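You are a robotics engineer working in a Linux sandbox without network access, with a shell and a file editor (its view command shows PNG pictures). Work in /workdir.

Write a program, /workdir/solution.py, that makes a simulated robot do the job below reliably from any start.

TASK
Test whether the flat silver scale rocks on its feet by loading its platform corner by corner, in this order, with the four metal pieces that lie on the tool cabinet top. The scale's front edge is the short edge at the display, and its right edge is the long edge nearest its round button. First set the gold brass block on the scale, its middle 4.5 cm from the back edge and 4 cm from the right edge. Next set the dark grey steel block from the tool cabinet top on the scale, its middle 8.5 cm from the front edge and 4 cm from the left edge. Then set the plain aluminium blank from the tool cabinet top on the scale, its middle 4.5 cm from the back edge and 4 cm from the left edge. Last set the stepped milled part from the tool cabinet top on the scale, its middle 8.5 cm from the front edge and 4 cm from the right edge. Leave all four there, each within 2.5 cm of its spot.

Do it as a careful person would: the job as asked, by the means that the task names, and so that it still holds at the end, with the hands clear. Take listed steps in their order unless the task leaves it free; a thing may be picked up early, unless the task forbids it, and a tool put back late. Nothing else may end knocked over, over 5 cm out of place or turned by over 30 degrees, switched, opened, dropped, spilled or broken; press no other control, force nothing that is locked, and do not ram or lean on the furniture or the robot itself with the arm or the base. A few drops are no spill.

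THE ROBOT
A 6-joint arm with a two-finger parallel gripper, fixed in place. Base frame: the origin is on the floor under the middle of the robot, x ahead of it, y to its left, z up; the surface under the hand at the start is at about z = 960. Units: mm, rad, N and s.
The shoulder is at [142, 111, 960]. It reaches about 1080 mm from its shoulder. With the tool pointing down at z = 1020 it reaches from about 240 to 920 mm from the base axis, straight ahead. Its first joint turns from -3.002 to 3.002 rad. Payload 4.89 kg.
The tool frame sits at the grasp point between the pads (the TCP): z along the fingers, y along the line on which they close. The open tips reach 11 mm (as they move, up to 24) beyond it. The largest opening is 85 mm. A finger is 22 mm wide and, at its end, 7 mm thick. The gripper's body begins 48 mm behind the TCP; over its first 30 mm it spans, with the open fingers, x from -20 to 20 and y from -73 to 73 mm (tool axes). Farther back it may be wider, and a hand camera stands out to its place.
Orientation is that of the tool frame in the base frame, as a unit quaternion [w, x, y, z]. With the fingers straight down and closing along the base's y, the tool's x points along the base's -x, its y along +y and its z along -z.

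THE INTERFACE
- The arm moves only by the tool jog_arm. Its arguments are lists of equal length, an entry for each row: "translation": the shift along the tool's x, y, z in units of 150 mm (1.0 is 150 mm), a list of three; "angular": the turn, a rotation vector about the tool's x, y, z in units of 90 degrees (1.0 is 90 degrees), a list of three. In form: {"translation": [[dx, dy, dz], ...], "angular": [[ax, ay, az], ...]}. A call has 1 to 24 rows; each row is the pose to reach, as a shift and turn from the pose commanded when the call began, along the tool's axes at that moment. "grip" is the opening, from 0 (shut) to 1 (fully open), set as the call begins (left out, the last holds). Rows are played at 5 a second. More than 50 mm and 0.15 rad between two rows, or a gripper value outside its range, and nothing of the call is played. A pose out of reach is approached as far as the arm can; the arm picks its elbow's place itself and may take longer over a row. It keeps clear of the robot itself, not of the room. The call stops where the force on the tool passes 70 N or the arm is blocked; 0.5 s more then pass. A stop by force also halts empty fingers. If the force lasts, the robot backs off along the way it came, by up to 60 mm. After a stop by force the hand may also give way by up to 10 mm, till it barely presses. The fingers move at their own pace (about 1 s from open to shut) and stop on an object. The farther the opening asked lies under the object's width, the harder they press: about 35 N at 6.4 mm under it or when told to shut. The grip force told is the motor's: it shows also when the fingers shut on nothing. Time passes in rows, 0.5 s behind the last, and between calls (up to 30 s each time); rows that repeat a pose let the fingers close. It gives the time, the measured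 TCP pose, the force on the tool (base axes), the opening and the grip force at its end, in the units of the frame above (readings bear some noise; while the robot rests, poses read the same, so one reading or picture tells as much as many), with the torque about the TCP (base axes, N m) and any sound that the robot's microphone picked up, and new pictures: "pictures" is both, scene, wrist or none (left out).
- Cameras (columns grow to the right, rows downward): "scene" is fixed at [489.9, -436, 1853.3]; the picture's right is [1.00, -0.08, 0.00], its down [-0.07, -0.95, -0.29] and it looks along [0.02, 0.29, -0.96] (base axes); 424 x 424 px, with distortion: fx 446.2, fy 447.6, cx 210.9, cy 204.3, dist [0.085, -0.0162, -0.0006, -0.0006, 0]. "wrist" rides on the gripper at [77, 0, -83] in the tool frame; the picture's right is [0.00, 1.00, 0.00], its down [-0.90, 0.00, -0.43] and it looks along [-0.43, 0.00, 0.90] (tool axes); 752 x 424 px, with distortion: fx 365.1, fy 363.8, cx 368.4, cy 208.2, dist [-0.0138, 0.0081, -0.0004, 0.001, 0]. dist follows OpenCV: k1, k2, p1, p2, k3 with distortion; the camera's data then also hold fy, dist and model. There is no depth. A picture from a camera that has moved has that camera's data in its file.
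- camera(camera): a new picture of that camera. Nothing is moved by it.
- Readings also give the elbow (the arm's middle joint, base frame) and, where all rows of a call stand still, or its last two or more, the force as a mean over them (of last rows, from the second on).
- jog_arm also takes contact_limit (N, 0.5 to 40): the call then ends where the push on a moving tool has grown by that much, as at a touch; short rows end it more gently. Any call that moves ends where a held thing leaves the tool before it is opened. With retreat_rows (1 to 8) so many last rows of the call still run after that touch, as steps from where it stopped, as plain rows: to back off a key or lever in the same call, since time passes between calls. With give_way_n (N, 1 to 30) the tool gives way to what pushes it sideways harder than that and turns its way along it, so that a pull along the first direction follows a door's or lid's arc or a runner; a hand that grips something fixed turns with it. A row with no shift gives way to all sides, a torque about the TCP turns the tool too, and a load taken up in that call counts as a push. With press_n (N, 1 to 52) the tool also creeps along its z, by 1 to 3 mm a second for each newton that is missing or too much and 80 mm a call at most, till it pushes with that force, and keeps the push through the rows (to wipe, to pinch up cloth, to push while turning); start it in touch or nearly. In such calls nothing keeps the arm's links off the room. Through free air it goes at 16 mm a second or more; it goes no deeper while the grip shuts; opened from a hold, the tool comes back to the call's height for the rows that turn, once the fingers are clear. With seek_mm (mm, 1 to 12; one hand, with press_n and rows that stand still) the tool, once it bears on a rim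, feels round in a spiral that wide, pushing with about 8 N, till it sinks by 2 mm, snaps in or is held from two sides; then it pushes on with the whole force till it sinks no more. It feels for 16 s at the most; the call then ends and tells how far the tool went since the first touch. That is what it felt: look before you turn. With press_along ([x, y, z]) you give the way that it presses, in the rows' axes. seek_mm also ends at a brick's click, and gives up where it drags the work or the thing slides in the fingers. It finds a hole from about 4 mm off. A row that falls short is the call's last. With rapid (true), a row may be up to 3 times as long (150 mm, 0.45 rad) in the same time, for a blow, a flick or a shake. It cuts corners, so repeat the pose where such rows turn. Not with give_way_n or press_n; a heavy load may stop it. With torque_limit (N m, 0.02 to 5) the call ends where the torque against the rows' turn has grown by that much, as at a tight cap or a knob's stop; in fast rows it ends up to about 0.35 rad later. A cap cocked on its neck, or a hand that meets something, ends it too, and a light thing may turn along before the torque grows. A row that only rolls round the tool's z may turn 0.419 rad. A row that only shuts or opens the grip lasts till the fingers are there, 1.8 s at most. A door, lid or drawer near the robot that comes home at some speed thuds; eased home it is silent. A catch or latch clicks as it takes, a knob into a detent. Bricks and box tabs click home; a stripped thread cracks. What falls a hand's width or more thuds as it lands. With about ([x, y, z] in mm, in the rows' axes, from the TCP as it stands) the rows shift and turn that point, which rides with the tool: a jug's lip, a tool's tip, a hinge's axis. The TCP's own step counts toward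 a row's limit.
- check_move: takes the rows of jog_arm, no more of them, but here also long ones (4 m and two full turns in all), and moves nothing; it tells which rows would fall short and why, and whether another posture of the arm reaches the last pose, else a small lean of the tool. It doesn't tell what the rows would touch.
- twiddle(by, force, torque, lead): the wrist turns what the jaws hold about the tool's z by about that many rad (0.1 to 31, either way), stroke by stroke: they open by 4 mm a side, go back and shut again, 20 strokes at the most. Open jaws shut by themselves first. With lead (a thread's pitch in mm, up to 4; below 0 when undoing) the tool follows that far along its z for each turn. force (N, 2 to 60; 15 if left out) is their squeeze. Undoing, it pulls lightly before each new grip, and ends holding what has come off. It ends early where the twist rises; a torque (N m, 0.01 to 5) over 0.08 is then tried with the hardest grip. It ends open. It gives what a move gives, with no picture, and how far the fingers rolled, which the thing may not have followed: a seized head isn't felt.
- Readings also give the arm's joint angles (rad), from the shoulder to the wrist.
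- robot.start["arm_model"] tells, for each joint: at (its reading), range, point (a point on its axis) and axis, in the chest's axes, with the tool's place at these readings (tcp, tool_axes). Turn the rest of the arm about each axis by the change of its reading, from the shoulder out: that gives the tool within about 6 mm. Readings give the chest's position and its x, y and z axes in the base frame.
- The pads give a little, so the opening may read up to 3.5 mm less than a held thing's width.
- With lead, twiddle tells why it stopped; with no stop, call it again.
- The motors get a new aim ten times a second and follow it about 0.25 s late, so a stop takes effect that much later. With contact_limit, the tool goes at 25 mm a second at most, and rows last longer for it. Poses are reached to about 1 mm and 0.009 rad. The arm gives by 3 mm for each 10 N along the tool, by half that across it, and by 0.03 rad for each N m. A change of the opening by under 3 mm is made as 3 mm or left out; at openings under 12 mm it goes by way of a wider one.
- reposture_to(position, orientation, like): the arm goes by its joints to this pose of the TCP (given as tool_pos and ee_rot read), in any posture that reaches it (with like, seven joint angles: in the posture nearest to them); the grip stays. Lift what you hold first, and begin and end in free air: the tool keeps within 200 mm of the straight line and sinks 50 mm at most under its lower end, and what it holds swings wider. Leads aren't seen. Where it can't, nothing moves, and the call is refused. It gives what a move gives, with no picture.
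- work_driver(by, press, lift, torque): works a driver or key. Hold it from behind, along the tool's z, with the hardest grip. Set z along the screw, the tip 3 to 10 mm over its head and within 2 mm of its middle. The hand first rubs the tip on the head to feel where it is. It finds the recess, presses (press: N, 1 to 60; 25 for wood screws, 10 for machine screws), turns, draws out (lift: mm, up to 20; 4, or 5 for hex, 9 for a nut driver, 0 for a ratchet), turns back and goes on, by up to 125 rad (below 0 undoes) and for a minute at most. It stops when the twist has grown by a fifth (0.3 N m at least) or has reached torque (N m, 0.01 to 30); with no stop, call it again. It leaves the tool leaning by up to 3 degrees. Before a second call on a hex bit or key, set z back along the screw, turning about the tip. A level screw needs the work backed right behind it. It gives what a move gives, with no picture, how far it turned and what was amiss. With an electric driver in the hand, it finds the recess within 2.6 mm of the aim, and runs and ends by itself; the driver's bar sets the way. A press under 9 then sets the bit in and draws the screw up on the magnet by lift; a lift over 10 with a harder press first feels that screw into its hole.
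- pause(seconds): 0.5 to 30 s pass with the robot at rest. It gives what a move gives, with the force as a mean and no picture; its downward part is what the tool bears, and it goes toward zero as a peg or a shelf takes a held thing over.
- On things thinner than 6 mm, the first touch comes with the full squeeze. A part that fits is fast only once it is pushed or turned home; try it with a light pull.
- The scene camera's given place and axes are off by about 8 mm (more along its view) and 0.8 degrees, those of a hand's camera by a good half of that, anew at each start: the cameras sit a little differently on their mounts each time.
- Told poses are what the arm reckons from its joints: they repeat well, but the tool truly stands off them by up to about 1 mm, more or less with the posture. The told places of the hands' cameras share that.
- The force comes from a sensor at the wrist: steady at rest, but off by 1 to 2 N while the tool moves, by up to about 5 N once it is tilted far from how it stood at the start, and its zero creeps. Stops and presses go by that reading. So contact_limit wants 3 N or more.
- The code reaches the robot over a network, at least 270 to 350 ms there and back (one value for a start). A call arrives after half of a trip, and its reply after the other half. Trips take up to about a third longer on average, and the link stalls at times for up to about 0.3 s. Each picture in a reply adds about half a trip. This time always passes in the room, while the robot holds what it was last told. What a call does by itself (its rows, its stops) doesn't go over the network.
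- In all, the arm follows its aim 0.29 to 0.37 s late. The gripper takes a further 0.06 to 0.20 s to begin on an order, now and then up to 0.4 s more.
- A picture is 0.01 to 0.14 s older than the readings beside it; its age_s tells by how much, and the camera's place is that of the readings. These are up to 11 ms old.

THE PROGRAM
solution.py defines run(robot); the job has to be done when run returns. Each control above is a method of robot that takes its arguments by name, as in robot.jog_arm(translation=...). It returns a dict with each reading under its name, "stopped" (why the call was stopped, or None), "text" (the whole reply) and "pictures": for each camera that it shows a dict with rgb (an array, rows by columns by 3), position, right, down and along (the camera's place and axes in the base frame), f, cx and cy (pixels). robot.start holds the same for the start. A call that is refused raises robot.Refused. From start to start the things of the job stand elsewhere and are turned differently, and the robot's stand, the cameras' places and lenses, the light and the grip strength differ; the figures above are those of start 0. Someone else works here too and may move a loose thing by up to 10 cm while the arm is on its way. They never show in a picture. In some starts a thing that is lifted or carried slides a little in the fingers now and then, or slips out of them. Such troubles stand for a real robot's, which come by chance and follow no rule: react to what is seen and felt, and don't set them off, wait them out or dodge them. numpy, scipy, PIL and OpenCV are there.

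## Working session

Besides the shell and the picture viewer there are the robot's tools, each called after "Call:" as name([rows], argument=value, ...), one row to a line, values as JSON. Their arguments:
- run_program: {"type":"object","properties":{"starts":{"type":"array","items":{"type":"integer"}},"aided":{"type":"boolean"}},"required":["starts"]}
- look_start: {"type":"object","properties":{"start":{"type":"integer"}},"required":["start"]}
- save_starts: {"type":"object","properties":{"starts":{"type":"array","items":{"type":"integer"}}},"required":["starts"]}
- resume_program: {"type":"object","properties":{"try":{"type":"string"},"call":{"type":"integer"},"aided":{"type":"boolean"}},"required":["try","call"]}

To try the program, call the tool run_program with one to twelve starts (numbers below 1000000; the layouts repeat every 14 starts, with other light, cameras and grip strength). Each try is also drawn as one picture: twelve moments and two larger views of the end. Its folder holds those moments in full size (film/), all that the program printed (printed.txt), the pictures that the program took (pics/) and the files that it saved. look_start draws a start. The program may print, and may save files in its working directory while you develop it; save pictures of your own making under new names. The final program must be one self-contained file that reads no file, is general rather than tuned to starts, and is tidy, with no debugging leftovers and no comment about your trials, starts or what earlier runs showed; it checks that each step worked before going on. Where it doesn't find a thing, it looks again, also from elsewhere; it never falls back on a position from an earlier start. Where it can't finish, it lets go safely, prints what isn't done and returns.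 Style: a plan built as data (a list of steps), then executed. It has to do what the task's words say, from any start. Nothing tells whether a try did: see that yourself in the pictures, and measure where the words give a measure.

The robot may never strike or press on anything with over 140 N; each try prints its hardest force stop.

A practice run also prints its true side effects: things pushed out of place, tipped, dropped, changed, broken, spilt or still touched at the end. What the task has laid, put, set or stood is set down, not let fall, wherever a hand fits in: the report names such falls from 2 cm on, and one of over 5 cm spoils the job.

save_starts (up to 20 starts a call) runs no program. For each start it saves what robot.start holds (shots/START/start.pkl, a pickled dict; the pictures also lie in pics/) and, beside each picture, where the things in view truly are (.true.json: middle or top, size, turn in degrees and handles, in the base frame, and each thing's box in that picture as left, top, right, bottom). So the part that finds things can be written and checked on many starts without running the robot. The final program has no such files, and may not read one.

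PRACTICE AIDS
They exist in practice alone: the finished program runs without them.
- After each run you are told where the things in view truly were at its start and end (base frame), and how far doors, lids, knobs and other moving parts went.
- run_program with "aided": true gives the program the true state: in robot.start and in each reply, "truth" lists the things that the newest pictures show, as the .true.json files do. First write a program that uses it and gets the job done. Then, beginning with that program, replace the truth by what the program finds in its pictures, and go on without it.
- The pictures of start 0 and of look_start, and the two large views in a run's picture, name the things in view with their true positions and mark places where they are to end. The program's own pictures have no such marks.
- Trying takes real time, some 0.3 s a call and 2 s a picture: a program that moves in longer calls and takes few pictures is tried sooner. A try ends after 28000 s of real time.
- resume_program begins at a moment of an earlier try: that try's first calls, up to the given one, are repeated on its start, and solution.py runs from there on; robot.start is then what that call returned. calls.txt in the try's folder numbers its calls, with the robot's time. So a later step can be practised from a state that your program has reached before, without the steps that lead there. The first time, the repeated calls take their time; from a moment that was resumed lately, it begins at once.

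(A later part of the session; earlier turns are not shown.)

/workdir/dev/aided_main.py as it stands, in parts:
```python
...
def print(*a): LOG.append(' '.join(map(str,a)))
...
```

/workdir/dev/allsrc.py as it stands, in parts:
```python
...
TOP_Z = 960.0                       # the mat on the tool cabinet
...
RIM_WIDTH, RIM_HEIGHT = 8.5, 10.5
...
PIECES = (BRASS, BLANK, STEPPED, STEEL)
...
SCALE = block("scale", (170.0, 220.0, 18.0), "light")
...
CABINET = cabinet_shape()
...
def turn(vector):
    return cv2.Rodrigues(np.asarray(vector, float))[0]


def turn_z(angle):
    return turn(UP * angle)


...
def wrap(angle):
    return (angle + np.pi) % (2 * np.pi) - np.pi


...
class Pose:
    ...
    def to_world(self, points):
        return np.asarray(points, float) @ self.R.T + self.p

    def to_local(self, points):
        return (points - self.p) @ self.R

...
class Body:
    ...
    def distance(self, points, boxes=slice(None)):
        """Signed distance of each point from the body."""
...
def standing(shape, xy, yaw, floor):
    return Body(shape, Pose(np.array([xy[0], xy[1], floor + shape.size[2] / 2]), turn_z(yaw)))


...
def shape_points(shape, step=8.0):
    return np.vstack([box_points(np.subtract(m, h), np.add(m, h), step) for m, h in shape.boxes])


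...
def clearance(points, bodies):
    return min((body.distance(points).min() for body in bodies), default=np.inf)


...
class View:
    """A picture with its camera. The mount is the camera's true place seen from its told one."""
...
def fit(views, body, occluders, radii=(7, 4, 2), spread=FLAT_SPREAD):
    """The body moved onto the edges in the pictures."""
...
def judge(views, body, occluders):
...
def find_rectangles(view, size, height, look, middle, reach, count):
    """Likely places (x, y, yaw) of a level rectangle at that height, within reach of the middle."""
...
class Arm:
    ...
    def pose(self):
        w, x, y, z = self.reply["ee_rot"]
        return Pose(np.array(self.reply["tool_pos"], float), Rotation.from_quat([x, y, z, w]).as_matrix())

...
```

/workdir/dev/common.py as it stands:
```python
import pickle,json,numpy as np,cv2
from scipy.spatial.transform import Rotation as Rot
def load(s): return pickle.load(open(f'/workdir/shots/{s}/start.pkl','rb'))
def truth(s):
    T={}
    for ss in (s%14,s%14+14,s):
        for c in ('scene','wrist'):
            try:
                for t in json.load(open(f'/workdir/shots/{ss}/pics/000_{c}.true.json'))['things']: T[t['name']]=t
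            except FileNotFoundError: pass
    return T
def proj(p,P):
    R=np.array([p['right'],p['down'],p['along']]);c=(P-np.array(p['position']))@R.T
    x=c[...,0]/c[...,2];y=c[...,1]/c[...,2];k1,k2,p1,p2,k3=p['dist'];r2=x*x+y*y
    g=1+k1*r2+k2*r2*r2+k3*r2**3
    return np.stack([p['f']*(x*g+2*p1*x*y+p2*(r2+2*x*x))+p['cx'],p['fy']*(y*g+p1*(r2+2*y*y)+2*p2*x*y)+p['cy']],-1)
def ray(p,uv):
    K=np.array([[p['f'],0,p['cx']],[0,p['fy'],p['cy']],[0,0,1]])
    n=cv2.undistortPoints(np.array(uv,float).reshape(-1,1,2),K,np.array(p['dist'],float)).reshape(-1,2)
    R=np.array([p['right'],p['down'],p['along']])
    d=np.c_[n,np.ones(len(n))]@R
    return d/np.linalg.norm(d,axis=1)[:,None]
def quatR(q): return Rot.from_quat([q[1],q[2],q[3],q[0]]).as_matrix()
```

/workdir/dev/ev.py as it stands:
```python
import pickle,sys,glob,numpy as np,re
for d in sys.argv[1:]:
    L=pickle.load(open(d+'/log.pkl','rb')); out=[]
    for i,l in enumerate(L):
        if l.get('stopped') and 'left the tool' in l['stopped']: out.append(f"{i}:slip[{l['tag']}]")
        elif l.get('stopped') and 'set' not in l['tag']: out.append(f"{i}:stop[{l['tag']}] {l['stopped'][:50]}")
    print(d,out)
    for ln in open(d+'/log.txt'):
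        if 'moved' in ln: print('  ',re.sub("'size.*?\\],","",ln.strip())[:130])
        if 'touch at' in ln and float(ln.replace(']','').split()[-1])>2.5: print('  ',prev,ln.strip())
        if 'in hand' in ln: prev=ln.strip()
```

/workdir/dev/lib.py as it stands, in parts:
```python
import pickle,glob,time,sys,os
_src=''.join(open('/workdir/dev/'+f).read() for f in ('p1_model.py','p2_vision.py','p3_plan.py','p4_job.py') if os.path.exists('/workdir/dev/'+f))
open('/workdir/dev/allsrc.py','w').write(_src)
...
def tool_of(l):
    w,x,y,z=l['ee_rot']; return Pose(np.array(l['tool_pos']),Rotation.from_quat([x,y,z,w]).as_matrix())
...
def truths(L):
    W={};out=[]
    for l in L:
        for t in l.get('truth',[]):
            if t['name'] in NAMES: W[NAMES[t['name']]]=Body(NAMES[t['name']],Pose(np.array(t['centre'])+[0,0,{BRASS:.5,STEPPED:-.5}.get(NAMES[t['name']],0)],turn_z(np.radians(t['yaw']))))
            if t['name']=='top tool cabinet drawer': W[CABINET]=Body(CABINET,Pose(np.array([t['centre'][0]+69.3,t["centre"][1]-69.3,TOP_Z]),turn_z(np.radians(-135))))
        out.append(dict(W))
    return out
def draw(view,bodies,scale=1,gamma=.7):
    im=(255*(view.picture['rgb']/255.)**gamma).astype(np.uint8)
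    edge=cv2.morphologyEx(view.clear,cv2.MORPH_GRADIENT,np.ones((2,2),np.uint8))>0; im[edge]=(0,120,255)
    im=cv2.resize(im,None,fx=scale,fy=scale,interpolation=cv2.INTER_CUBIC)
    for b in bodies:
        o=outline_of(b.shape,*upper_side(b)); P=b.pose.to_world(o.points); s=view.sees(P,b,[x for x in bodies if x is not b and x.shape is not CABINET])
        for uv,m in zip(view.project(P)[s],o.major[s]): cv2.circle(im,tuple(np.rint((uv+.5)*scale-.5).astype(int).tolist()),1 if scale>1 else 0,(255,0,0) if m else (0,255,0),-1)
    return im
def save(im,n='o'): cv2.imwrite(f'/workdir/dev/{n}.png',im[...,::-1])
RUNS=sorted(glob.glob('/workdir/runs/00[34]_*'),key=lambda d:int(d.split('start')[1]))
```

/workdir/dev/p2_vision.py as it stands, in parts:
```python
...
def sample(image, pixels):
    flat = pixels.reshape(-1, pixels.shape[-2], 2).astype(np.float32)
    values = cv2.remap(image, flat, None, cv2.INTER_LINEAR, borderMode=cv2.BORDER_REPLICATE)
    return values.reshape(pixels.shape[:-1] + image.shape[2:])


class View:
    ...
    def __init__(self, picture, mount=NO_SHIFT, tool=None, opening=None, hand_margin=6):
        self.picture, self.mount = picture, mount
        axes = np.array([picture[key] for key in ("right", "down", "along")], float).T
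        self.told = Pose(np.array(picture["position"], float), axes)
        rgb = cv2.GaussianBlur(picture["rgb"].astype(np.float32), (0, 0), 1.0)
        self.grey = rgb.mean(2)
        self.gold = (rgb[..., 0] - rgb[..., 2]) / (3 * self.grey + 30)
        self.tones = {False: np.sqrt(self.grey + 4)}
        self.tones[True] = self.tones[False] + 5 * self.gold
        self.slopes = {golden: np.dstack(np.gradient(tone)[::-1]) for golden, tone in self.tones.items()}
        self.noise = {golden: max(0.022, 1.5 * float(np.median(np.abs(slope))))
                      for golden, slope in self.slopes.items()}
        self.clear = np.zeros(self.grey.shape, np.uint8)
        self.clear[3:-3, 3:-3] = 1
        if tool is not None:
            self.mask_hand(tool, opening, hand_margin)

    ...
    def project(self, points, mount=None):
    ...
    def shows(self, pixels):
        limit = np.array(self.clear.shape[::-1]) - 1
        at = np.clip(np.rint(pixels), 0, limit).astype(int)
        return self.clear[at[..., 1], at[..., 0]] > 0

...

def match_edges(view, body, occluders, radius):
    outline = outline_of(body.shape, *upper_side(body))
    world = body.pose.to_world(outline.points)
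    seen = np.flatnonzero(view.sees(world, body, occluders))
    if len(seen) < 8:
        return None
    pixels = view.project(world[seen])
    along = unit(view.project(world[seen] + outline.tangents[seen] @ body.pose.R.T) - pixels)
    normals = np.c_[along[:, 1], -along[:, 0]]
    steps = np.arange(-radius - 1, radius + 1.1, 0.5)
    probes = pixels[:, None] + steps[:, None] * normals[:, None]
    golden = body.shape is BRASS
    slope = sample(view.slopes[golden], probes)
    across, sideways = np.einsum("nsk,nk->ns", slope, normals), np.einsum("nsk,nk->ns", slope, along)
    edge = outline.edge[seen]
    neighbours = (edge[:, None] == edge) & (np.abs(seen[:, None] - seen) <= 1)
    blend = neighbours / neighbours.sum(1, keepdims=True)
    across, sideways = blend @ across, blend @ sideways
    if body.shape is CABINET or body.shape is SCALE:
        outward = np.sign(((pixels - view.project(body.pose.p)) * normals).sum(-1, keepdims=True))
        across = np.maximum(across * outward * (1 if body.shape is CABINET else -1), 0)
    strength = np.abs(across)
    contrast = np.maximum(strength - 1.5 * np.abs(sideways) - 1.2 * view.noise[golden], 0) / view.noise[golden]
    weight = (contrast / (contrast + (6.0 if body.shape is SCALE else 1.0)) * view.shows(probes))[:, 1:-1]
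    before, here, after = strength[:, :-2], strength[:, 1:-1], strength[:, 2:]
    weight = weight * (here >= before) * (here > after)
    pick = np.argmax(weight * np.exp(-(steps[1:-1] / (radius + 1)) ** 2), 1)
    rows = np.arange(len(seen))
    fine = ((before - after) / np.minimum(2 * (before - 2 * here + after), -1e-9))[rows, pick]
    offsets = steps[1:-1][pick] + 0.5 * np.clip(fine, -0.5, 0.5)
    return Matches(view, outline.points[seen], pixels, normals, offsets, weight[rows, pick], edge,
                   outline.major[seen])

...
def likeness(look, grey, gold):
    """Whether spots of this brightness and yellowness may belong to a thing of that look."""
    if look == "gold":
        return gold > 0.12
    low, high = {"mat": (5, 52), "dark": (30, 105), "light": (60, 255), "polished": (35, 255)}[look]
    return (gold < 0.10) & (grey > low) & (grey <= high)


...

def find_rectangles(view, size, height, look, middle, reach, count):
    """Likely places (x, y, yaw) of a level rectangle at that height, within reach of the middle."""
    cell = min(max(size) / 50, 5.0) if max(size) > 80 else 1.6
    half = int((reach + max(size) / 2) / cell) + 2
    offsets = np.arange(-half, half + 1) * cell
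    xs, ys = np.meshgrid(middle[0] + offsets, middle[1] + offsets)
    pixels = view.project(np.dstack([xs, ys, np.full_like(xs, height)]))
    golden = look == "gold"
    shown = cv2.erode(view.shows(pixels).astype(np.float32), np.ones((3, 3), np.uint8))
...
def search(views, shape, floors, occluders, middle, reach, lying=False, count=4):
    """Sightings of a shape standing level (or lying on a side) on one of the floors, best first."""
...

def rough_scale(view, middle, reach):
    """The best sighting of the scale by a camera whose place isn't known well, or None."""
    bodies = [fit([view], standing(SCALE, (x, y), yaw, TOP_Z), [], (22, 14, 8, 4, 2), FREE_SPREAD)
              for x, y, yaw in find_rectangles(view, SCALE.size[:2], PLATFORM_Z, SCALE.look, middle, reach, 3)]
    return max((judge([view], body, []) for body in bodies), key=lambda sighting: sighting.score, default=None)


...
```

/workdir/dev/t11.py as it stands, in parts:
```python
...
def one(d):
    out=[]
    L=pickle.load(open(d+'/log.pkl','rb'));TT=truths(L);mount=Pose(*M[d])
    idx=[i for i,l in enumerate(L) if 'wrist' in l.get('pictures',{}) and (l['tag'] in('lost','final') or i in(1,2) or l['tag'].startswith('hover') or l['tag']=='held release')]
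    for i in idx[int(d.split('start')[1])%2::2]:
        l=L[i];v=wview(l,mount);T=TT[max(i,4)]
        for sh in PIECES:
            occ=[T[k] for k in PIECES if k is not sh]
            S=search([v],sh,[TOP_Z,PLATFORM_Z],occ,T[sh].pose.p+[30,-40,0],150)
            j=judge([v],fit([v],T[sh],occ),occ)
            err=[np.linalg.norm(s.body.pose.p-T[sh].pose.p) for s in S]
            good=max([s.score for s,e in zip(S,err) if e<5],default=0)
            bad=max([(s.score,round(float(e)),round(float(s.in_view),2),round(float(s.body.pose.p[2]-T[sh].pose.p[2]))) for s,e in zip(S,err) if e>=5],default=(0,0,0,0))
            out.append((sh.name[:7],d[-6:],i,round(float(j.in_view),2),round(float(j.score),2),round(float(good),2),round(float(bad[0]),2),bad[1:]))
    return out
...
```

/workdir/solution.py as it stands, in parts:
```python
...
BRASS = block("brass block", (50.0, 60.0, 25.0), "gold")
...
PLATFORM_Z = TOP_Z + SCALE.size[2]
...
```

View /workdir/start0/pics/000_scene.png

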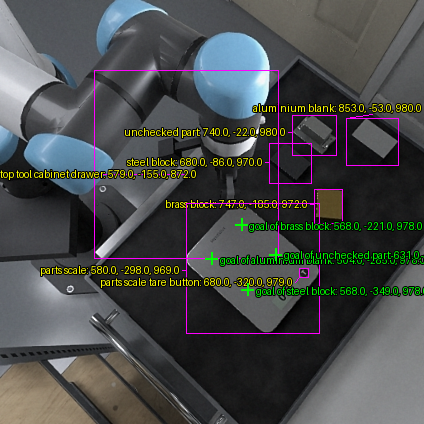

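View /workdir/start0/pics/000_wrist.png

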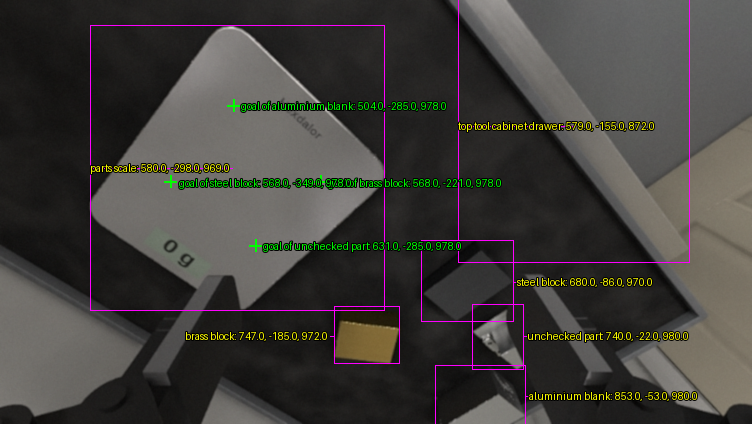

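View /workdir/dev/m_a.png

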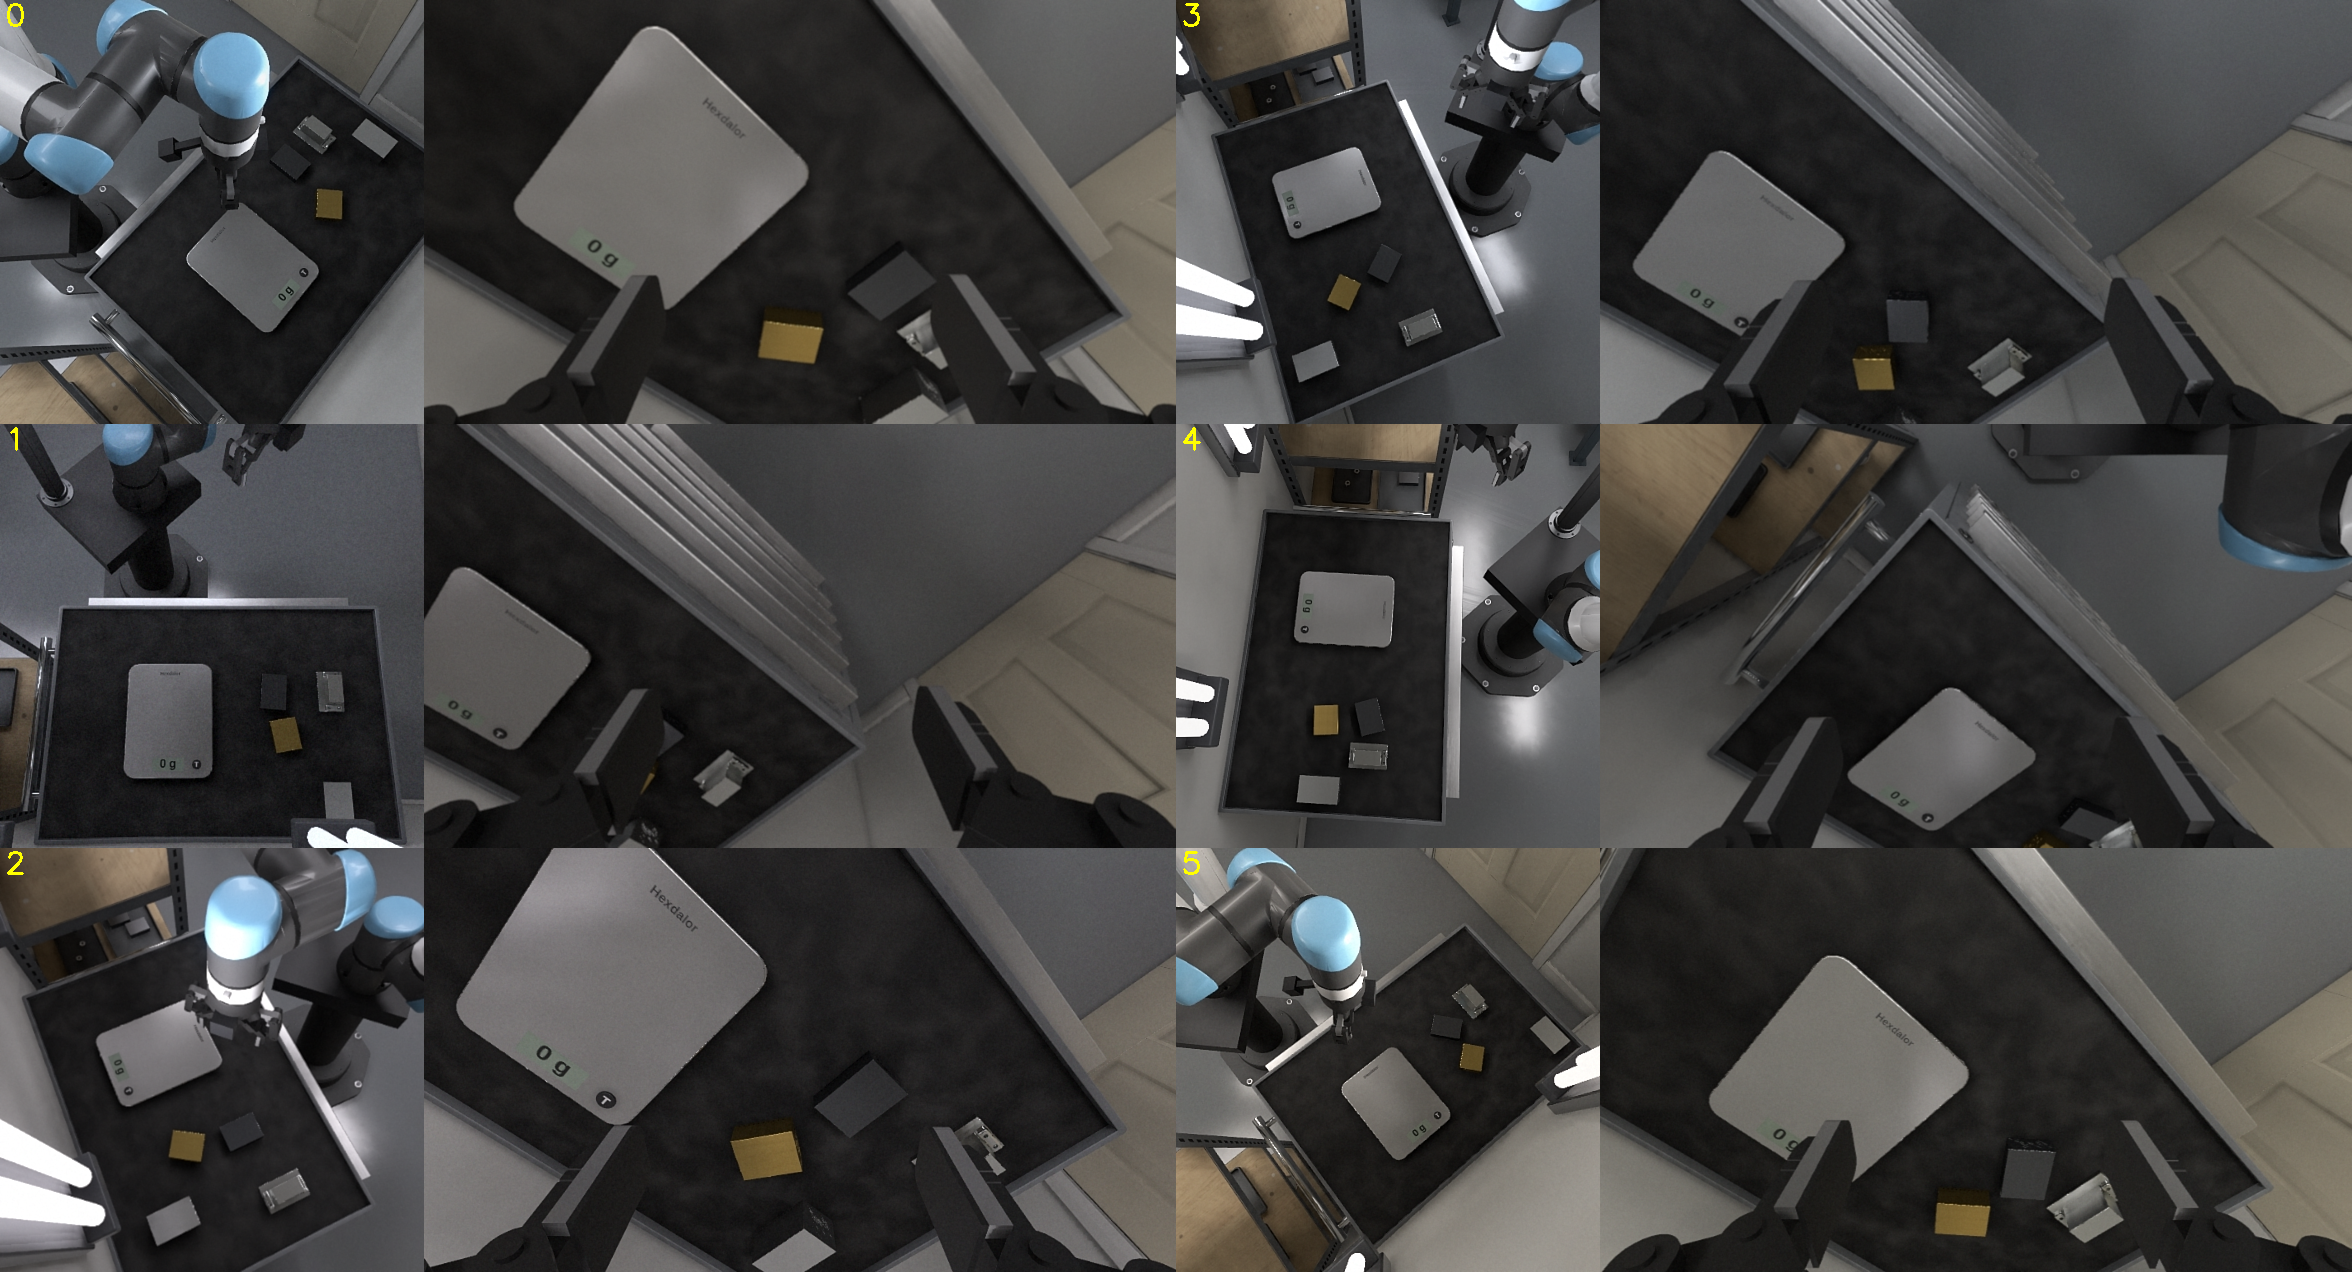

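```bash
cd /workdir/dev; cat > t12.py <<'E'
from lib import *
for d in RUNS:
    L=pickle.load(open(d+'/log.pkl','rb'));TT=truths(L);T=TT[4];cab=T[CABINET]
    print(d[-7:],'cab',cab.pose.p[:2],'hand',cab.pose.to_local(tool_of(L[0]).p),'sh',cab.pose.to_local(np.array(L[0]['arm_model']['point'][0])+L[0]['chest position'])[:2],*[f"{s.name[:5]} {cab.pose.to_local(T[s].pose.p)[:2].round()} {np.degrees(wrap(T[s].pose.yaw-cab.pose.yaw)):.0f}" for s in (SCALE,*PIECES)])
E
python t12.py
```

```text
_start0 cab [ 648.3 -224.3] hand [  51.3 -114.2  224.5] sh [ 257.3 -574.5] scale [100.   4.] -180 brass [-98.  42.] -54 alumi [-266.   24.] -180 stepp [-208.  -78.] -180 steel [-120.  -75.] -180
_start1 cab [ 648.3 -295.3] hand [ -58.1 -363.7  314.2] sh [ 207.1 -624.9] scale [100.  10.] -180 brass [-128.   41.] -170 alumi [-216.  166.] -180 stepp [-226.  -46.] -180 steel [-109.  -43.] 176
_start2 cab [ 578.3 -295.3] hand [ -0.  -94.2 223.9] sh [ 157.4 -575.3] scale [100.  13.] -180 brass [-102.   38.] 147 alumi [-211.  110.] -180 stepp [-248.  -92.] -180 steel [-120.  -67.] -180
_start3 cab [ 648.3 -295.3] hand [  23.2 -289.6  302.1] sh [ 207.1 -624.9] scale [100.  17.] -180 brass [-134.   53.] -135 alumi [-241.  147.] -180 stepp [-257.  -73.] -180 steel [-107.  -49.] 42
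_start4 cab [ 613.3 -259.3] hand [ 283.3 -230.9  311.1] sh [ 207.8 -574.5] scale [100.  12.] -180 brass [-149.   30.] 95 alumi [-284.   29.] -180 stepp [-216.  -64.] -180 steel [-136.  -61.] -73
_start5 cab [ 684.3 -259.3] hand [  81.5 -151.3  234.5] sh [ 258.1 -624.9] scale [100.  17.] -180 brass [-106.   52.] 130 alumi [-277.  125.] -180 stepp [-204.  -59.] -180 steel [-112.  -44.] -140
_start6 cab [ 542.3 -259.3] hand [  64.6 -113.3  310.1] sh [ 157.6 -524.5] scale [100.  15.] -180 brass [-111.   36.] -42 alumi [-218.   55.] -180 stepp [-255.  -46.] -180 steel [-120.  -87.] 64
_start7 cab [ 648.3 -295.3] hand [ 242.1 -106.9  298.8] sh [ 207.  -624.9] scale [100.  14.] -180 brass [-120.   75.] -180 alumi [-244.  146.] -180 stepp [-221.  -41.] -180 steel [-112.  -81.] -25
_start8 cab [ 613.3 -259.3] hand [ 225.8 -171.7  259.4] sh [ 208.  -574.7] scale [ 81. -20.] -180 brass [-150.   53.] 176 alumi [-294.  127.] -180 stepp [-257.  -58.] -180 steel [-129.  -92.] -143
_start9 cab [ 613.3 -259.3] hand [-166.9 -259.6  246.4] sh [ 207.9 -574.9] scale [100. -33.] -180 brass [-129.   70.] 109 alumi [-281.   15.] -180 stepp [-214.  -61.] -180 steel [-124.  -61.] 55
start10 cab [ 648.3 -224.3] hand [ 158.1 -190.2  321.1] sh [ 257.3 -574.7] scale [100.  -5.] -180 brass [-141.   67.] 151 alumi [-240.  159.] -180 stepp [-248.  -76.] -180 steel [-115. -109.] -11
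start11 cab [ 578.3 -224.3] hand [-124.  -240.3  297.3] sh [ 207.9 -525.1] scale [100.   9.] -180 brass [-103.   71.] 132 alumi [-212.  145.] -180 stepp [-226.  -58.] -180 steel [-119.  -94.] 46
start12 cab [ 578.3 -224.3] hand [ 35.6 -49.8 233.3] sh [ 208.  -525.2] scale [100.   8.] -180 brass [-101.   67.] -76 alumi [-209.  154.] -180 stepp [-233.  -96.] -180 steel [-103.  -85.] -4
start13 cab [ 648.3 -295.3] hand [  -0.7 -232.9  257.8] sh [ 207.1 -625. ] scale [100. -35.] -180 brass [-126.   52.] 150 alumi [-260.   17.] -180 stepp [-216.  -79.] -180 steel [-120.  -64.] 153
```

```bash
cd /workdir/dev; cat > t13.py <<'E'
from lib import *
import common
CAB={}
for d in RUNS:
    L=pickle.load(open(d+'/log.pkl','rb'));CAB[int(d.split('start')[1])]=truths(L)[4][CABINET]
def find_cabinet(view):
    cam=view.camera; middle=cam.p+cam.R[:,2]*(TOP_Z-cam.p[2])/cam.R[2,2]
    out=[]
    for x,y,yaw in find_rectangles(view,CABINET.size[:2],TOP_Z+RIM_HEIGHT/2,'mat',middle,400,4):
        b=fit([view],standing(CABINET,(x,y),yaw,TOP_Z),[],(9,6,3,2),(15,15,.1,12,.01,.01))
        out.append(judge([view],b,[]))
    return sorted(out,key=lambda s:-s.score)
ims=[]
for s in range(20):
    st=common.load(s);v=View(st['pictures']['scene']);t0=time.time()
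    S=find_cabinet(v);T=CAB[s%14]
    print(s,round(time.time()-t0,1),[(round(float(x.score),2),round(float(x.in_view),2),round(float(x.support),2),T.pose.to_local(x.body.pose.p).round().tolist(),round(float(np.degrees(wrap(2*(x.body.pose.yaw-T.pose.yaw))/2)),1)) for x in S[:3]])
    ims.append(draw(v,[x.body for x in S[:1]]))
save(np.vstack([np.hstack(ims[i:i+5]) for i in range(0,20,5)]))
E
python t13.py
```

```text
0 1.5 [(0.83, 0.82, 0.89, [2.0, 4.0, -8.0], -1.2), (0.74, 0.8, 0.83, [1.0, 11.0, 7.0], -1.3), (0.46, 0.78, 0.55, [95.0, 5.0, 5.0], -2.3)]
1 1.3 [(0.89, 1.0, 0.94, [8.0, 11.0, 11.0], -0.3), (0.5, 0.63, 0.67, [121.0, 107.0, 3.0], -89.7), (0.36, 0.44, 0.6, [-199.0, 118.0, -5.0], 89.7)]
2 1.2 [(0.68, 0.87, 0.77, [0.0, -1.0, 7.0], -0.8), (0.51, 0.54, 0.58, [-308.0, -8.0, -15.0], -0.2), (0.49, 0.53, 0.57, [-304.0, 5.0, -2.0], -3.3)]
3 1.3 [(0.94, 0.99, 0.98, [19.0, -6.0, 7.0], 0.2), (0.93, 0.99, 0.97, [19.0, -5.0, 6.0], 0.2), (0.59, 0.58, 0.64, [-295.0, -3.0, -10.0], -1.2)]
4 1.3 [(0.98, 1.0, 1.0, [-7.0, -16.0, -3.0], -0.5), (0.65, 0.57, 0.74, [-320.0, -14.0, -8.0], -0.5), (0.59, 0.56, 0.66, [-323.0, -15.0, -8.0], 0.3)]
5 1.5 [(0.86, 1.0, 0.9, [3.0, 9.0, -1.0], 0.8), (0.75, 1.0, 0.82, [-1.0, 15.0, 11.0], 1.6), (0.51, 1.0, 0.63, [69.0, 9.0, 3.0], 0.8)]
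6 1.3 [(0.85, 0.91, 0.89, [3.0, -9.0, -10.0], 0.2), (0.5, 0.57, 0.54, [-313.0, -12.0, -17.0], 0.3), (0.42, 0.97, 0.59, [57.0, -10.0, -10.0], 0.2)]
7 1.4 [(0.98, 0.99, 0.99, [-8.0, 3.0, -7.0], 0.1), (0.64, 0.6, 0.69, [-322.0, 3.0, -6.0], 0.1), (0.52, 1.0, 0.65, [128.0, 4.0, -9.0], 0.1)]
8 1.3 [(0.95, 1.0, 0.98, [-1.0, 3.0, 2.0], 0.2), (0.62, 0.55, 0.73, [-331.0, 2.0, -9.0], 0.2), (0.44, 1.0, 0.63, [161.0, 4.0, -4.0], 0.2)]
9 1.3 [(0.98, 1.0, 1.0, [-8.0, 9.0, 5.0], -0.8), (0.65, 0.56, 0.76, [-321.0, 13.0, 4.0], -0.7), (0.57, 0.55, 0.66, [-324.0, 19.0, 33.0], -2.5)]
10 1.3 [(0.83, 1.0, 0.9, [1.0, 10.0, -2.0], -0.3), (0.62, 0.57, 0.7, [-310.0, 13.0, -12.0], -0.0), (0.54, 1.0, 0.67, [113.0, 6.0, 15.0], -0.7)]
11 1.3 [(0.84, 0.96, 0.88, [-29.0, 3.0, -9.0], 0.3), (0.55, 0.52, 0.65, [-340.0, 3.0, 16.0], 0.1), (0.55, 0.92, 0.61, [113.0, 4.0, 16.0], 0.6)]
12 1.3 [(0.66, 0.92, 0.79, [0.0, 19.0, 2.0], -0.2), (0.61, 0.56, 0.71, [-312.0, 21.0, -17.0], -0.1), (0.48, 0.55, 0.52, [-319.0, 19.0, 22.0], -2.4)]
13 1.3 [(0.95, 0.87, 0.98, [4.0, -13.0, -1.0], -0.0), (0.58, 0.67, 0.74, [141.0, -14.0, -5.0], -0.0), (0.58, 0.73, 0.75, [76.0, -14.0, -6.0], -0.0)]
14 1.2 [(0.97, 0.91, 0.99, [4.0, -1.0, -5.0], -0.2), (0.72, 0.89, 0.8, [11.0, -5.0, 15.0], -1.3), (0.59, 0.58, 0.66, [-313.0, -0.0, -9.0], -0.2)]
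15 1.2 [(0.91, 0.99, 0.94, [-2.0, -2.0, 2.0], -0.3), (0.48, 0.93, 0.65, [163.0, -2.0, -0.0], -0.4), (0.45, 1.0, 0.62, [52.0, -3.0, 3.0], -0.4)]
16 1.1 [(0.92, 0.9, 0.96, [6.0, 1.0, -7.0], 1.0), (0.61, 0.53, 0.73, [-313.0, 1.0, -20.0], -0.3), (0.57, 0.53, 0.67, [-313.0, -5.0, -8.0], 1.3)]
17 1.3 [(0.86, 1.0, 0.89, [-10.0, -14.0, 5.0], -1.4), (0.48, 1.0, 0.67, [27.0, -14.0, 3.0], -1.4), (0.4, 1.0, 0.56, [44.0, -13.0, 14.0], -0.3)]
18 1.3 [(0.98, 1.0, 1.0, [-9.0, 8.0, -8.0], 0.6), (0.74, 1.0, 0.8, [-1.0, 8.0, 20.0], 1.7), (0.63, 0.58, 0.72, [-324.0, 4.0, -9.0], 0.6)]
19 1.2 [(0.97, 1.0, 1.0, [-5.0, 5.0, 4.0], -0.4), (0.64, 0.58, 0.74, [-319.0, 11.0, -10.0], -0.4), (0.59, 0.56, 0.67, [-319.0, 6.0, 27.0], 0.1)]
```

```bash
cd /workdir/dev; python ev.py ../runs/00[34]_* | cut -c1-260; cat > t14.py <<'E'
from lib import *
for d in RUNS:
    L=pickle.load(open(d+'/log.pkl','rb'));TT=truths(L)
    for i,l in enumerate(L):
        if l.get('stopped') and 'left the tool' in l['stopped']:
            j=max(k for k in range(i) if L[k]['tag']=='held close')
            p0=np.array(L[j]['tool_pos']);sh=min(PIECES,key=lambda s:np.linalg.norm(TT[j][s].pose.p-p0))
            land=TT[i+1][sh];sc=TT[i+1][SCALE]
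            print(d[-7:],i,l['tag'],sh.name[:5],'stop',np.array(l['tool_pos'])-p0,'land',(land.pose.p-TT[j][sh].pose.p),'gap to scale',round(sc.distance(land.pose.to_world(shape_points(sh))).min()),'dt',round(l['t']-L[j]['t'],1))
E
python t14.py
```

```text
../runs/003_start0 []
_start5 21 held carry steel stop [ -17.5 -121.3   32.1] land [-10. -49.   0.] gap to scale 43 dt 5.4
_start6 48 held carry stepp stop [ -33.1 -108.5   39. ] land [-13. -52.   0.] gap to scale 198 dt 4.8
_start6 56 held carry stepp stop [-21.  -57.2  39.3] land [-3. -9.  0.] gap to scale 188 dt 4.4
_start7 10 held lift brass stop [-0.3 -0.4 39.3] land [ 0. -1. -1.] gap to scale 109 dt 2.6
_start7 18 held carry brass stop [-193.9  -27.    42.2] land [-126.   -5.   -1.] gap to scale 17 dt 5.9
_start7 38 held carry steel stop [  12.6 -129.6   40.3] land [  7. -62.   0.] gap to scale 53 dt 5.3
_start7 58 held carry alumi stop [-93.5   2.   41.1] land [-22.   1.   0.] gap to scale 219 dt 5.0
_start7 79 held carry stepp stop [ -96.3 -208.6   40. ] land [ -60. -166.    0.] gap to scale 49 dt 6.1
_start9 22 held carry steel stop [ -68.8 -141.4   33.5] land [-26. -82.   0.] gap to scale 23 dt 5.2
_start9 28 held lift steel stop [ 0.9  0.8 31. ] land [ 1. -1.  0.] gap to scale 24 dt 2.7
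_start9 34 held lift steel stop [ 0.5  0.2 32.2] land [-1. -6.  0.] gap to scale 19 dt 2.6
start10 11 held carry brass stop [-165.3  -12.5   40.2] land [-101.   -8.    0.] gap to scale 46 dt 5.5
start10 59 held carry stepp stop [-21.3 -74.7  39.6] land [ -5. -22.   0.] gap to scale 216 dt 4.4
start11 38 held carry alumi stop [-116.1   39.4   40.8] land [-55.  14.   0.] gap to scale 168 dt 5.4
start11 58 held lift stepp stop [ 0.2 -0.1 38.3] land [-1.  0.  0.] gap to scale 215 dt 2.5Traceback (most recent call last):
  File "/workdir/dev/ev.py", line 8, in <module>
    for ln in open(d+'/log.txt'):
              ~~~~^^^^^^^^^^^^^^
FileNotFoundError: [Errno 2] No such file or directory: '../runs/003_start0/log.txt'
```

```bash
cd /workdir/dev; python ev.py ../runs/003_start[159] ../runs/004* | cut -c1-200 | grep -v '^\.\./' 
```

```text
Traceback (most recent call last):
  File "/workdir/dev/ev.py", line 8, in <module>
    for ln in open(d+'/log.txt'):
              ~~~~^^^^^^^^^^^^^^
FileNotFoundError: [Errno 2] No such file or directory: '../runs/003_start1/log.txt'
```

```bash
cd /workdir/dev; python ev.py ../runs/004* | cut -c1-200 | grep -v '^\.\./' 
```

```text
   moved {'name': 'brass block', 'centre': [727.0, -231.0, 972.0],  'yaw': 30.0, 'tilt': 0, 'foot_top_z': [960.0, 985.0]}
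   moved {'name': 'brass block', 'centre': [666.0, -244.0, 972.0],  'yaw': 0.0, 'tilt': 0, 'foot_top_z': [960.0, 985.0]}
```

```bash
cd /workdir/dev; cp p2_vision.py p2_old.py; python - <<'E'
import re
s=open('p2_vision.py').read()
s=s.replace('''        self.tones = {False: np.sqrt(self.grey + 4)}
        self.tones[True] = self.tones[False] + 5 * self.gold
        self.slopes = {golden: np.dstack(np.gradient(tone)[::-1]) for golden, tone in self.tones.items()}
        self.noise = {golden: max(0.022, 1.5 * float(np.median(np.abs(slope))))
                      for golden, slope in self.slopes.items()}
''','''        self.tones = np.dstack([np.sqrt(self.grey + 4), 8 * self.gold])
        down, right = np.gradient(self.tones, axis=(0, 1))
        self.slopes = np.dstack([right, down])
        self.noise = np.maximum(0.022, 1.5 * np.median(np.abs(down[::2, ::2]), axis=(0, 1)))
''')
s=s.replace('''    golden = body.shape is BRASS
    slope = sample(view.slopes[golden], probes)
    across, sideways = np.einsum("nsk,nk->ns", slope, normals), np.einsum("nsk,nk->ns", slope, along)
    edge = outline.edge[seen]
    neighbours = (edge[:, None] == edge) & (np.abs(seen[:, None] - seen) <= 1)
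    blend = neighbours / neighbours.sum(1, keepdims=True)
    across, sideways = blend @ across, blend @ sideways
    if body.shape is CABINET or body.shape is SCALE:
        outward = np.sign(((pixels - view.project(body.pose.p)) * normals).sum(-1, keepdims=True))
        across = np.maximum(across * outward * (1 if body.shape is CABINET else -1), 0)
    strength = np.abs(across)
    contrast = np.maximum(strength - 1.5 * np.abs(sideways) - 1.2 * view.noise[golden], 0) / view.noise[golden]
''','''    edge = outline.edge[seen]
    neighbours = (edge[:, None] == edge) & (np.abs(seen[:, None] - seen) <= 1)
    slope = np.tensordot(neighbours / neighbours.sum(1, keepdims=True), sample(view.slopes, probes), 1)
    slope = (slope.reshape(*probes.shape, 2) / view.noise)[..., :tones_for(body.shape)]
    across, sideways = np.einsum("nskc,nk->nsc", slope, normals), np.einsum("nskc,nk->nsc", slope, along)
    if body.shape is CABINET or body.shape is SCALE:
        outward = np.sign(((pixels - view.project(body.pose.p)) * normals).sum(-1))
        across = np.maximum(across * outward[:, None, None] * (1 if body.shape is CABINET else -1), 0)
    strength = np.linalg.norm(across, axis=-1)
    contrast = np.maximum(strength - 1.5 * np.linalg.norm(sideways, axis=-1) - 1.2, 0)
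''')
s=s.replace('''def match_edges(''','''def tones_for(shape):
    """Edges are sought in the brightness; for a gold thing, in the yellowness too."""
    return 2 if shape.look == "gold" else 1


def match_edges(''')
a=s.index('def find_rectangles');b=s.index('def rough_scale')
s=s[:a]+'''def plan_layers(views, shape, points, knee):
    """At points of a level plane: the edges' direction as a doubled angle, whether they show, and their likeness."""
    total = np.zeros(points.shape[:2] + (4,), np.float32)
    for view in views:
        pixels = view.project(points)
        shown = cv2.erode(view.shows(pixels).astype(np.float32), np.ones((3, 3), np.uint8))
        tones = cv2.GaussianBlur(sample(view.tones, pixels), (0, 0), 0.7) / view.noise
        gy, gx = np.gradient(tones[..., :tones_for(shape)], axis=(0, 1))
        square = (gx * gx + gy * gy).sum(-1)
        weight = 1 / np.maximum(square + knee * np.sqrt(square), 1e-6)
        alike = likeness(shape.look, sample(view.grey, pixels), sample(view.gold, pixels))
        total += shown[..., None] * np.dstack([weight * (gx * gx - gy * gy).sum(-1), weight * 2 * (gx * gy).sum(-1),
                                               np.ones_like(shown), alike])
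    return total / np.maximum(total[..., 2:3], 1)


def find_rectangles(views, shape, size, height, middle, reach, count):
    """Likely places (x, y, yaw) of a level face of that size and height, within reach of the middle."""
    large = max(size) > 100
    cell = min(max(size) / 50, 5.0) if large else 1.6
    half = int((reach + max(size) / 2) / cell) + 2
    offsets = np.arange(-half, half + 1) * cell
    xs, ys = np.meshgrid(middle[0] + offsets, middle[1] + offsets)
    layers = plan_layers(views, shape, np.dstack([xs, ys, np.full_like(xs, height)]), 7.5 if large else 2.5)
    found = []
    for angle in np.linspace(0, np.pi / 2, int(np.pi / 2 * max(size) / cell / 4.0), endpoint=False):
        cos, sin = np.cos(angle), np.sin(angle)
        spin = np.array([[cos, -sin, half * (1 - cos + sin)], [sin, cos, half * (1 - sin - cos)]])
        straight, slanted, seen, inside = cv2.split(cv2.warpAffine(layers, spin, xs.shape,
                                                                   flags=cv2.INTER_LINEAR | cv2.WARP_INVERSE_MAP))
        aligned = straight * float(np.cos(2 * angle)) + slanted * float(np.sin(2 * angle))
        askew = np.abs(slanted * float(np.cos(2 * angle)) - straight * float(np.sin(2 * angle)))
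        edges = [np.maximum(sign * aligned - 0.7 * askew, 0) + 0.3 * (1 - seen) for sign in (1, -1)]
        for quarter, (w, h) in enumerate((size, size[::-1])):
            w, h = w / cell, h / cell
            upright, level = cv2.blur(edges[0], (1, int(h - 2))), cv2.blur(edges[1], (int(w - 2), 1))
            sides = [np.roll(upright, round(s * w / 2), 1) for s in (-1, 1)]
            sides += [np.roll(level, round(s * h / 2), 0) for s in (-1, 1)]
            inner = int(w - 4), int(h - 4)
            cover = cv2.blur(seen, inner)
            score = (sum(sides) / 4 + 0.5 * np.minimum.reduce(sides)
                     + 0.6 * np.minimum(cv2.blur(inside, inner) / (cover + 0.05), 0.85)) * (cover > 0.55)
            for _ in range(3):
                _, best, _, at = cv2.minMaxLoc(score)
                cv2.circle(score, at, 8, 0, -1)
                xy = middle[:2] + (spin @ [*at, 1] - half) * cell
                if best > 0.6 and np.linalg.norm(xy - middle[:2]) < reach:
                    found.append((best, *xy, angle + quarter * np.pi / 2))
    kept = []
    for _, x, y, yaw in sorted(found, reverse=True):
        if len(kept) < count and all(np.hypot(x - a, y - b) > 4 * cell or abs(wrap(2 * (yaw - c))) > 0.5
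                                     for a, b, c in kept):
            kept.append((x, y, yaw))
    return kept


UPRIGHT = (np.eye(3),)
ON_A_SIDE = (turn([0, np.pi / 2, 0]), turn([np.pi / 2, 0, 0]))


def level_guesses(views, shape, floor, rests, middle, reach, count):
    """Bodies of that shape that may rest level on the floor, going by their upper faces."""
    for rest in rests:
        tall = np.abs(rest @ shape.size)[2]
        for box_middle, box_half in shape.boxes[:2]:
            offset, half = rest @ box_middle, np.abs(rest @ box_half)
            height = floor + tall / 2 + offset[2] + half[2]
            if min(half[:2]) < 8:
                continue
            for x, y, yaw in find_rectangles(views, shape, tuple(2 * half[:2]), height, middle, reach, count):
                for spin in (turn_z(yaw), turn_z(yaw + np.pi))[:len(shape.boxes)]:
                    place = np.array([x, y, floor + tall / 2]) - spin @ (offset * [1, 1, 0])
                    yield Body(shape, Pose(place, spin @ rest))


'''+s[b:]
s=s.replace("find_rectangles(view, SCALE.size[:2], PLATFORM_Z, SCALE.look, middle, reach, 3)","find_rectangles([view], SCALE, SCALE.size[:2], PLATFORM_Z, middle, reach, 3)")
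open('p2_vision.py','w').write(s)
s=open('t11.py').read()
s=s.replace("S=search([v],sh,[TOP_Z,PLATFORM_Z],occ,T[sh].pose.p+[30,-40,0],150)","""S=[]
            for fl in (TOP_Z,PLATFORM_Z):
                for g in level_guesses([v],sh,fl,UPRIGHT,T[sh].pose.p+[30,-40,0],150,6):
                    b=fit([v],g,occ,(5,3,2));P=b.pose.to_world(shape_points(sh))
                    if clearance(P,[T[SCALE],T[CABINET],*occ])<-3 or (fl>TOP_Z and T[SCALE].distance(b.pose.p*[1,1,0]+[0,0,970])>0): continue
                    j=judge([v],b,occ)
                    if j.in_view>.6: S.append(j)""")
open('t11.py','w').write(s)
E
python t10.py | cut -c1-220; python t11.py
```

```text
('aluminium blank', 'mat', 'far') 50 [0.56, 0.7, 0.93, 0.96] err [1.2 2.4] [('start1', 2, 0.78, 0.01, True)]
('aluminium blank', 'mat', 'near') 19 [0.75, 0.81, 0.89, 0.96] err [1.3 1.9] []
('aluminium blank', 'scale', 'far') 43 [0.58, 0.63, 0.89, 0.95] err [0.9 2. ] [('tart12', 55, 0.7, 0.2, True), ('start5', 57, 0.71, 0.21, True)]
('brass block', 'mat', 'far') 76 [0.71, 0.79, 0.9, 0.95] err [1. 2.] []
('brass block', 'mat', 'held') 2 [0.79, 0.8, 0.82, 0.87] err [1.2 1.4] []
('brass block', 'mat', 'near') 35 [0.74, 0.89, 0.94, 0.97] err [1.  1.9] []
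('brass block', 'scale', 'far') 67 [0.63, 0.77, 0.9, 0.97] err [1.1 2.3] []
('brass block', 'scale', 'held') 13 [0.9, 0.91, 0.94, 0.98] err [1.2 2. ] []
('scale', 'mat', 'far') 132 [0.82, 0.95, 0.98, 0.99] err [1.2 2. ] []
('steel block', 'mat', 'far') 78 [0.75, 0.9, 0.94, 0.96] err [0.9 2.2] []
('steel block', 'mat', 'held') 7 [0.93, 0.93, 0.93, 0.96] err [0.9 2. ] []
('steel block', 'mat', 'near') 33 [0.63, 0.86, 0.92, 0.95] err [0.9 2.2] []
('steel block', 'scale', 'far') 62 [0.57, 0.63, 0.8, 0.89] err [0.9 2.5] [('tart11', 72, 0.74, 0.16, True), ('tart13', 54, 0.75, 0.21, True), ('start9', 70, 0.74, 0.19, True)]
('steel block', 'scale', 'held') 14 [0.77, 0.77, 0.78, 0.82] err [0.7 2.6] []
('stepped milled part', 'mat', 'far') 64 [0.73, 0.74, 0.79, 0.85] err [1. 2.] []
('stepped milled part', 'mat', 'held') 10 [0.6, 0.68, 0.81, 0.89] err [1.3 1.9] [('tart11', 58, 0.75, 0.24, True)]
('stepped milled part', 'mat', 'near') 40 [0.62, 0.68, 0.77, 0.85] err [1.2 2.1] []
('stepped milled part', 'scale', 'far') 42 [0.76, 0.8, 0.82, 0.85] err [1.1 2.4] []
400 293.7527701854706
missed
('steel b', 'start7', 31, 0.61, 0.96, 0.0, 0.7, (14, 0.6, 0))
false
('steel b', 'start7', 94, 0.44, 0.78, 0.0, 0.81, (6, 0.6, 0))
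('brass b', 'start9', 69, 0.57, 0.87, 0.0, 0.81, (8, 0.61, 0))
('brass b', 'tart10', 72, 0.56, 0.83, 0.0, 0.79, (9, 0.6, 0))
('alumini', 'start9', 69, 0.54, 0.86, 0.0, 0.78, (12, 0.63, 0))
('brass b', 'start9', 23, 0.53, 0.82, 0.0, 0.76, (8, 0.6, 0))
('steel b', 'tart10', 52, 0.65, 1.0, 1.0, 0.76, (11, 0.75, 0))
('brass b', 'start5', 56, 0.53, 0.84, 0.0, 0.73, (17, 0.68, 0))
('alumini', 'start5', 56, 0.54, 0.85, 0.0, 0.73, (10, 0.62, 0))
('alumini', 'start5', 2, 0.8, 0.97, 0.97, 0.71, (11, 0.85, 0))
('steel b', 'start7', 31, 0.61, 0.96, 0.0, 0.7, (14, 0.6, 0))
('stepped', 'tart10', 74, 0.91, 0.87, 0.87, 0.66, (7, 0.92, 0))
('steel b', 'start1', 2, 0.69, 0.98, 0.98, 0.65, (10, 0.77, 0))
('alumini', 'start7', 11, 0.61, 0.97, 0.97, 0.64, (11, 0.7, 0))
('stepped', 'start9', 2, 0.49, 0.75, 0.0, 0.61, (7, 0.63, 0))
('alumini', 'tart10', 1, 0.65, 0.96, 0.96, 0.6, (18, 0.77, 0))
('stepped', 'start1', 2, 0.55, 0.76, 0.0, 0.59, (5, 0.69, 0))
('stepped', 'start4', 55, 0.78, 0.88, 0.89, 0.59, (6, 0.91, 0))
('alumini', 'tart10', 74, 1.0, 0.95, 0.95, 0.58, (137, 1.0, 0))
('alumini', 'start3', 55, 1.0, 0.93, 0.92, 0.57, (133, 1.0, 0))
('brass b', 'start6', 70, 0.66, 0.99, 0.99, 0.57, (5, 0.73, 0))
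('stepped', 'start7', 2, 0.56, 0.9, 0.58, 0.57, (7, 0.74, 0))
('stepped', 'tart12', 55, 0.78, 0.89, 0.89, 0.57, (6, 0.91, 0))
('brass b', 'start7', 92, 0.49, 0.8, 0.0, 0.56, (14, 0.61, 0))
('alumini', 'tart13', 55, 1.0, 0.93, 0.93, 0.56, (134, 0.98, 0))
('alumini', 'start5', 58, 1.0, 0.95, 0.95, 0.54, (133, 1.0, 0))
29 1
```

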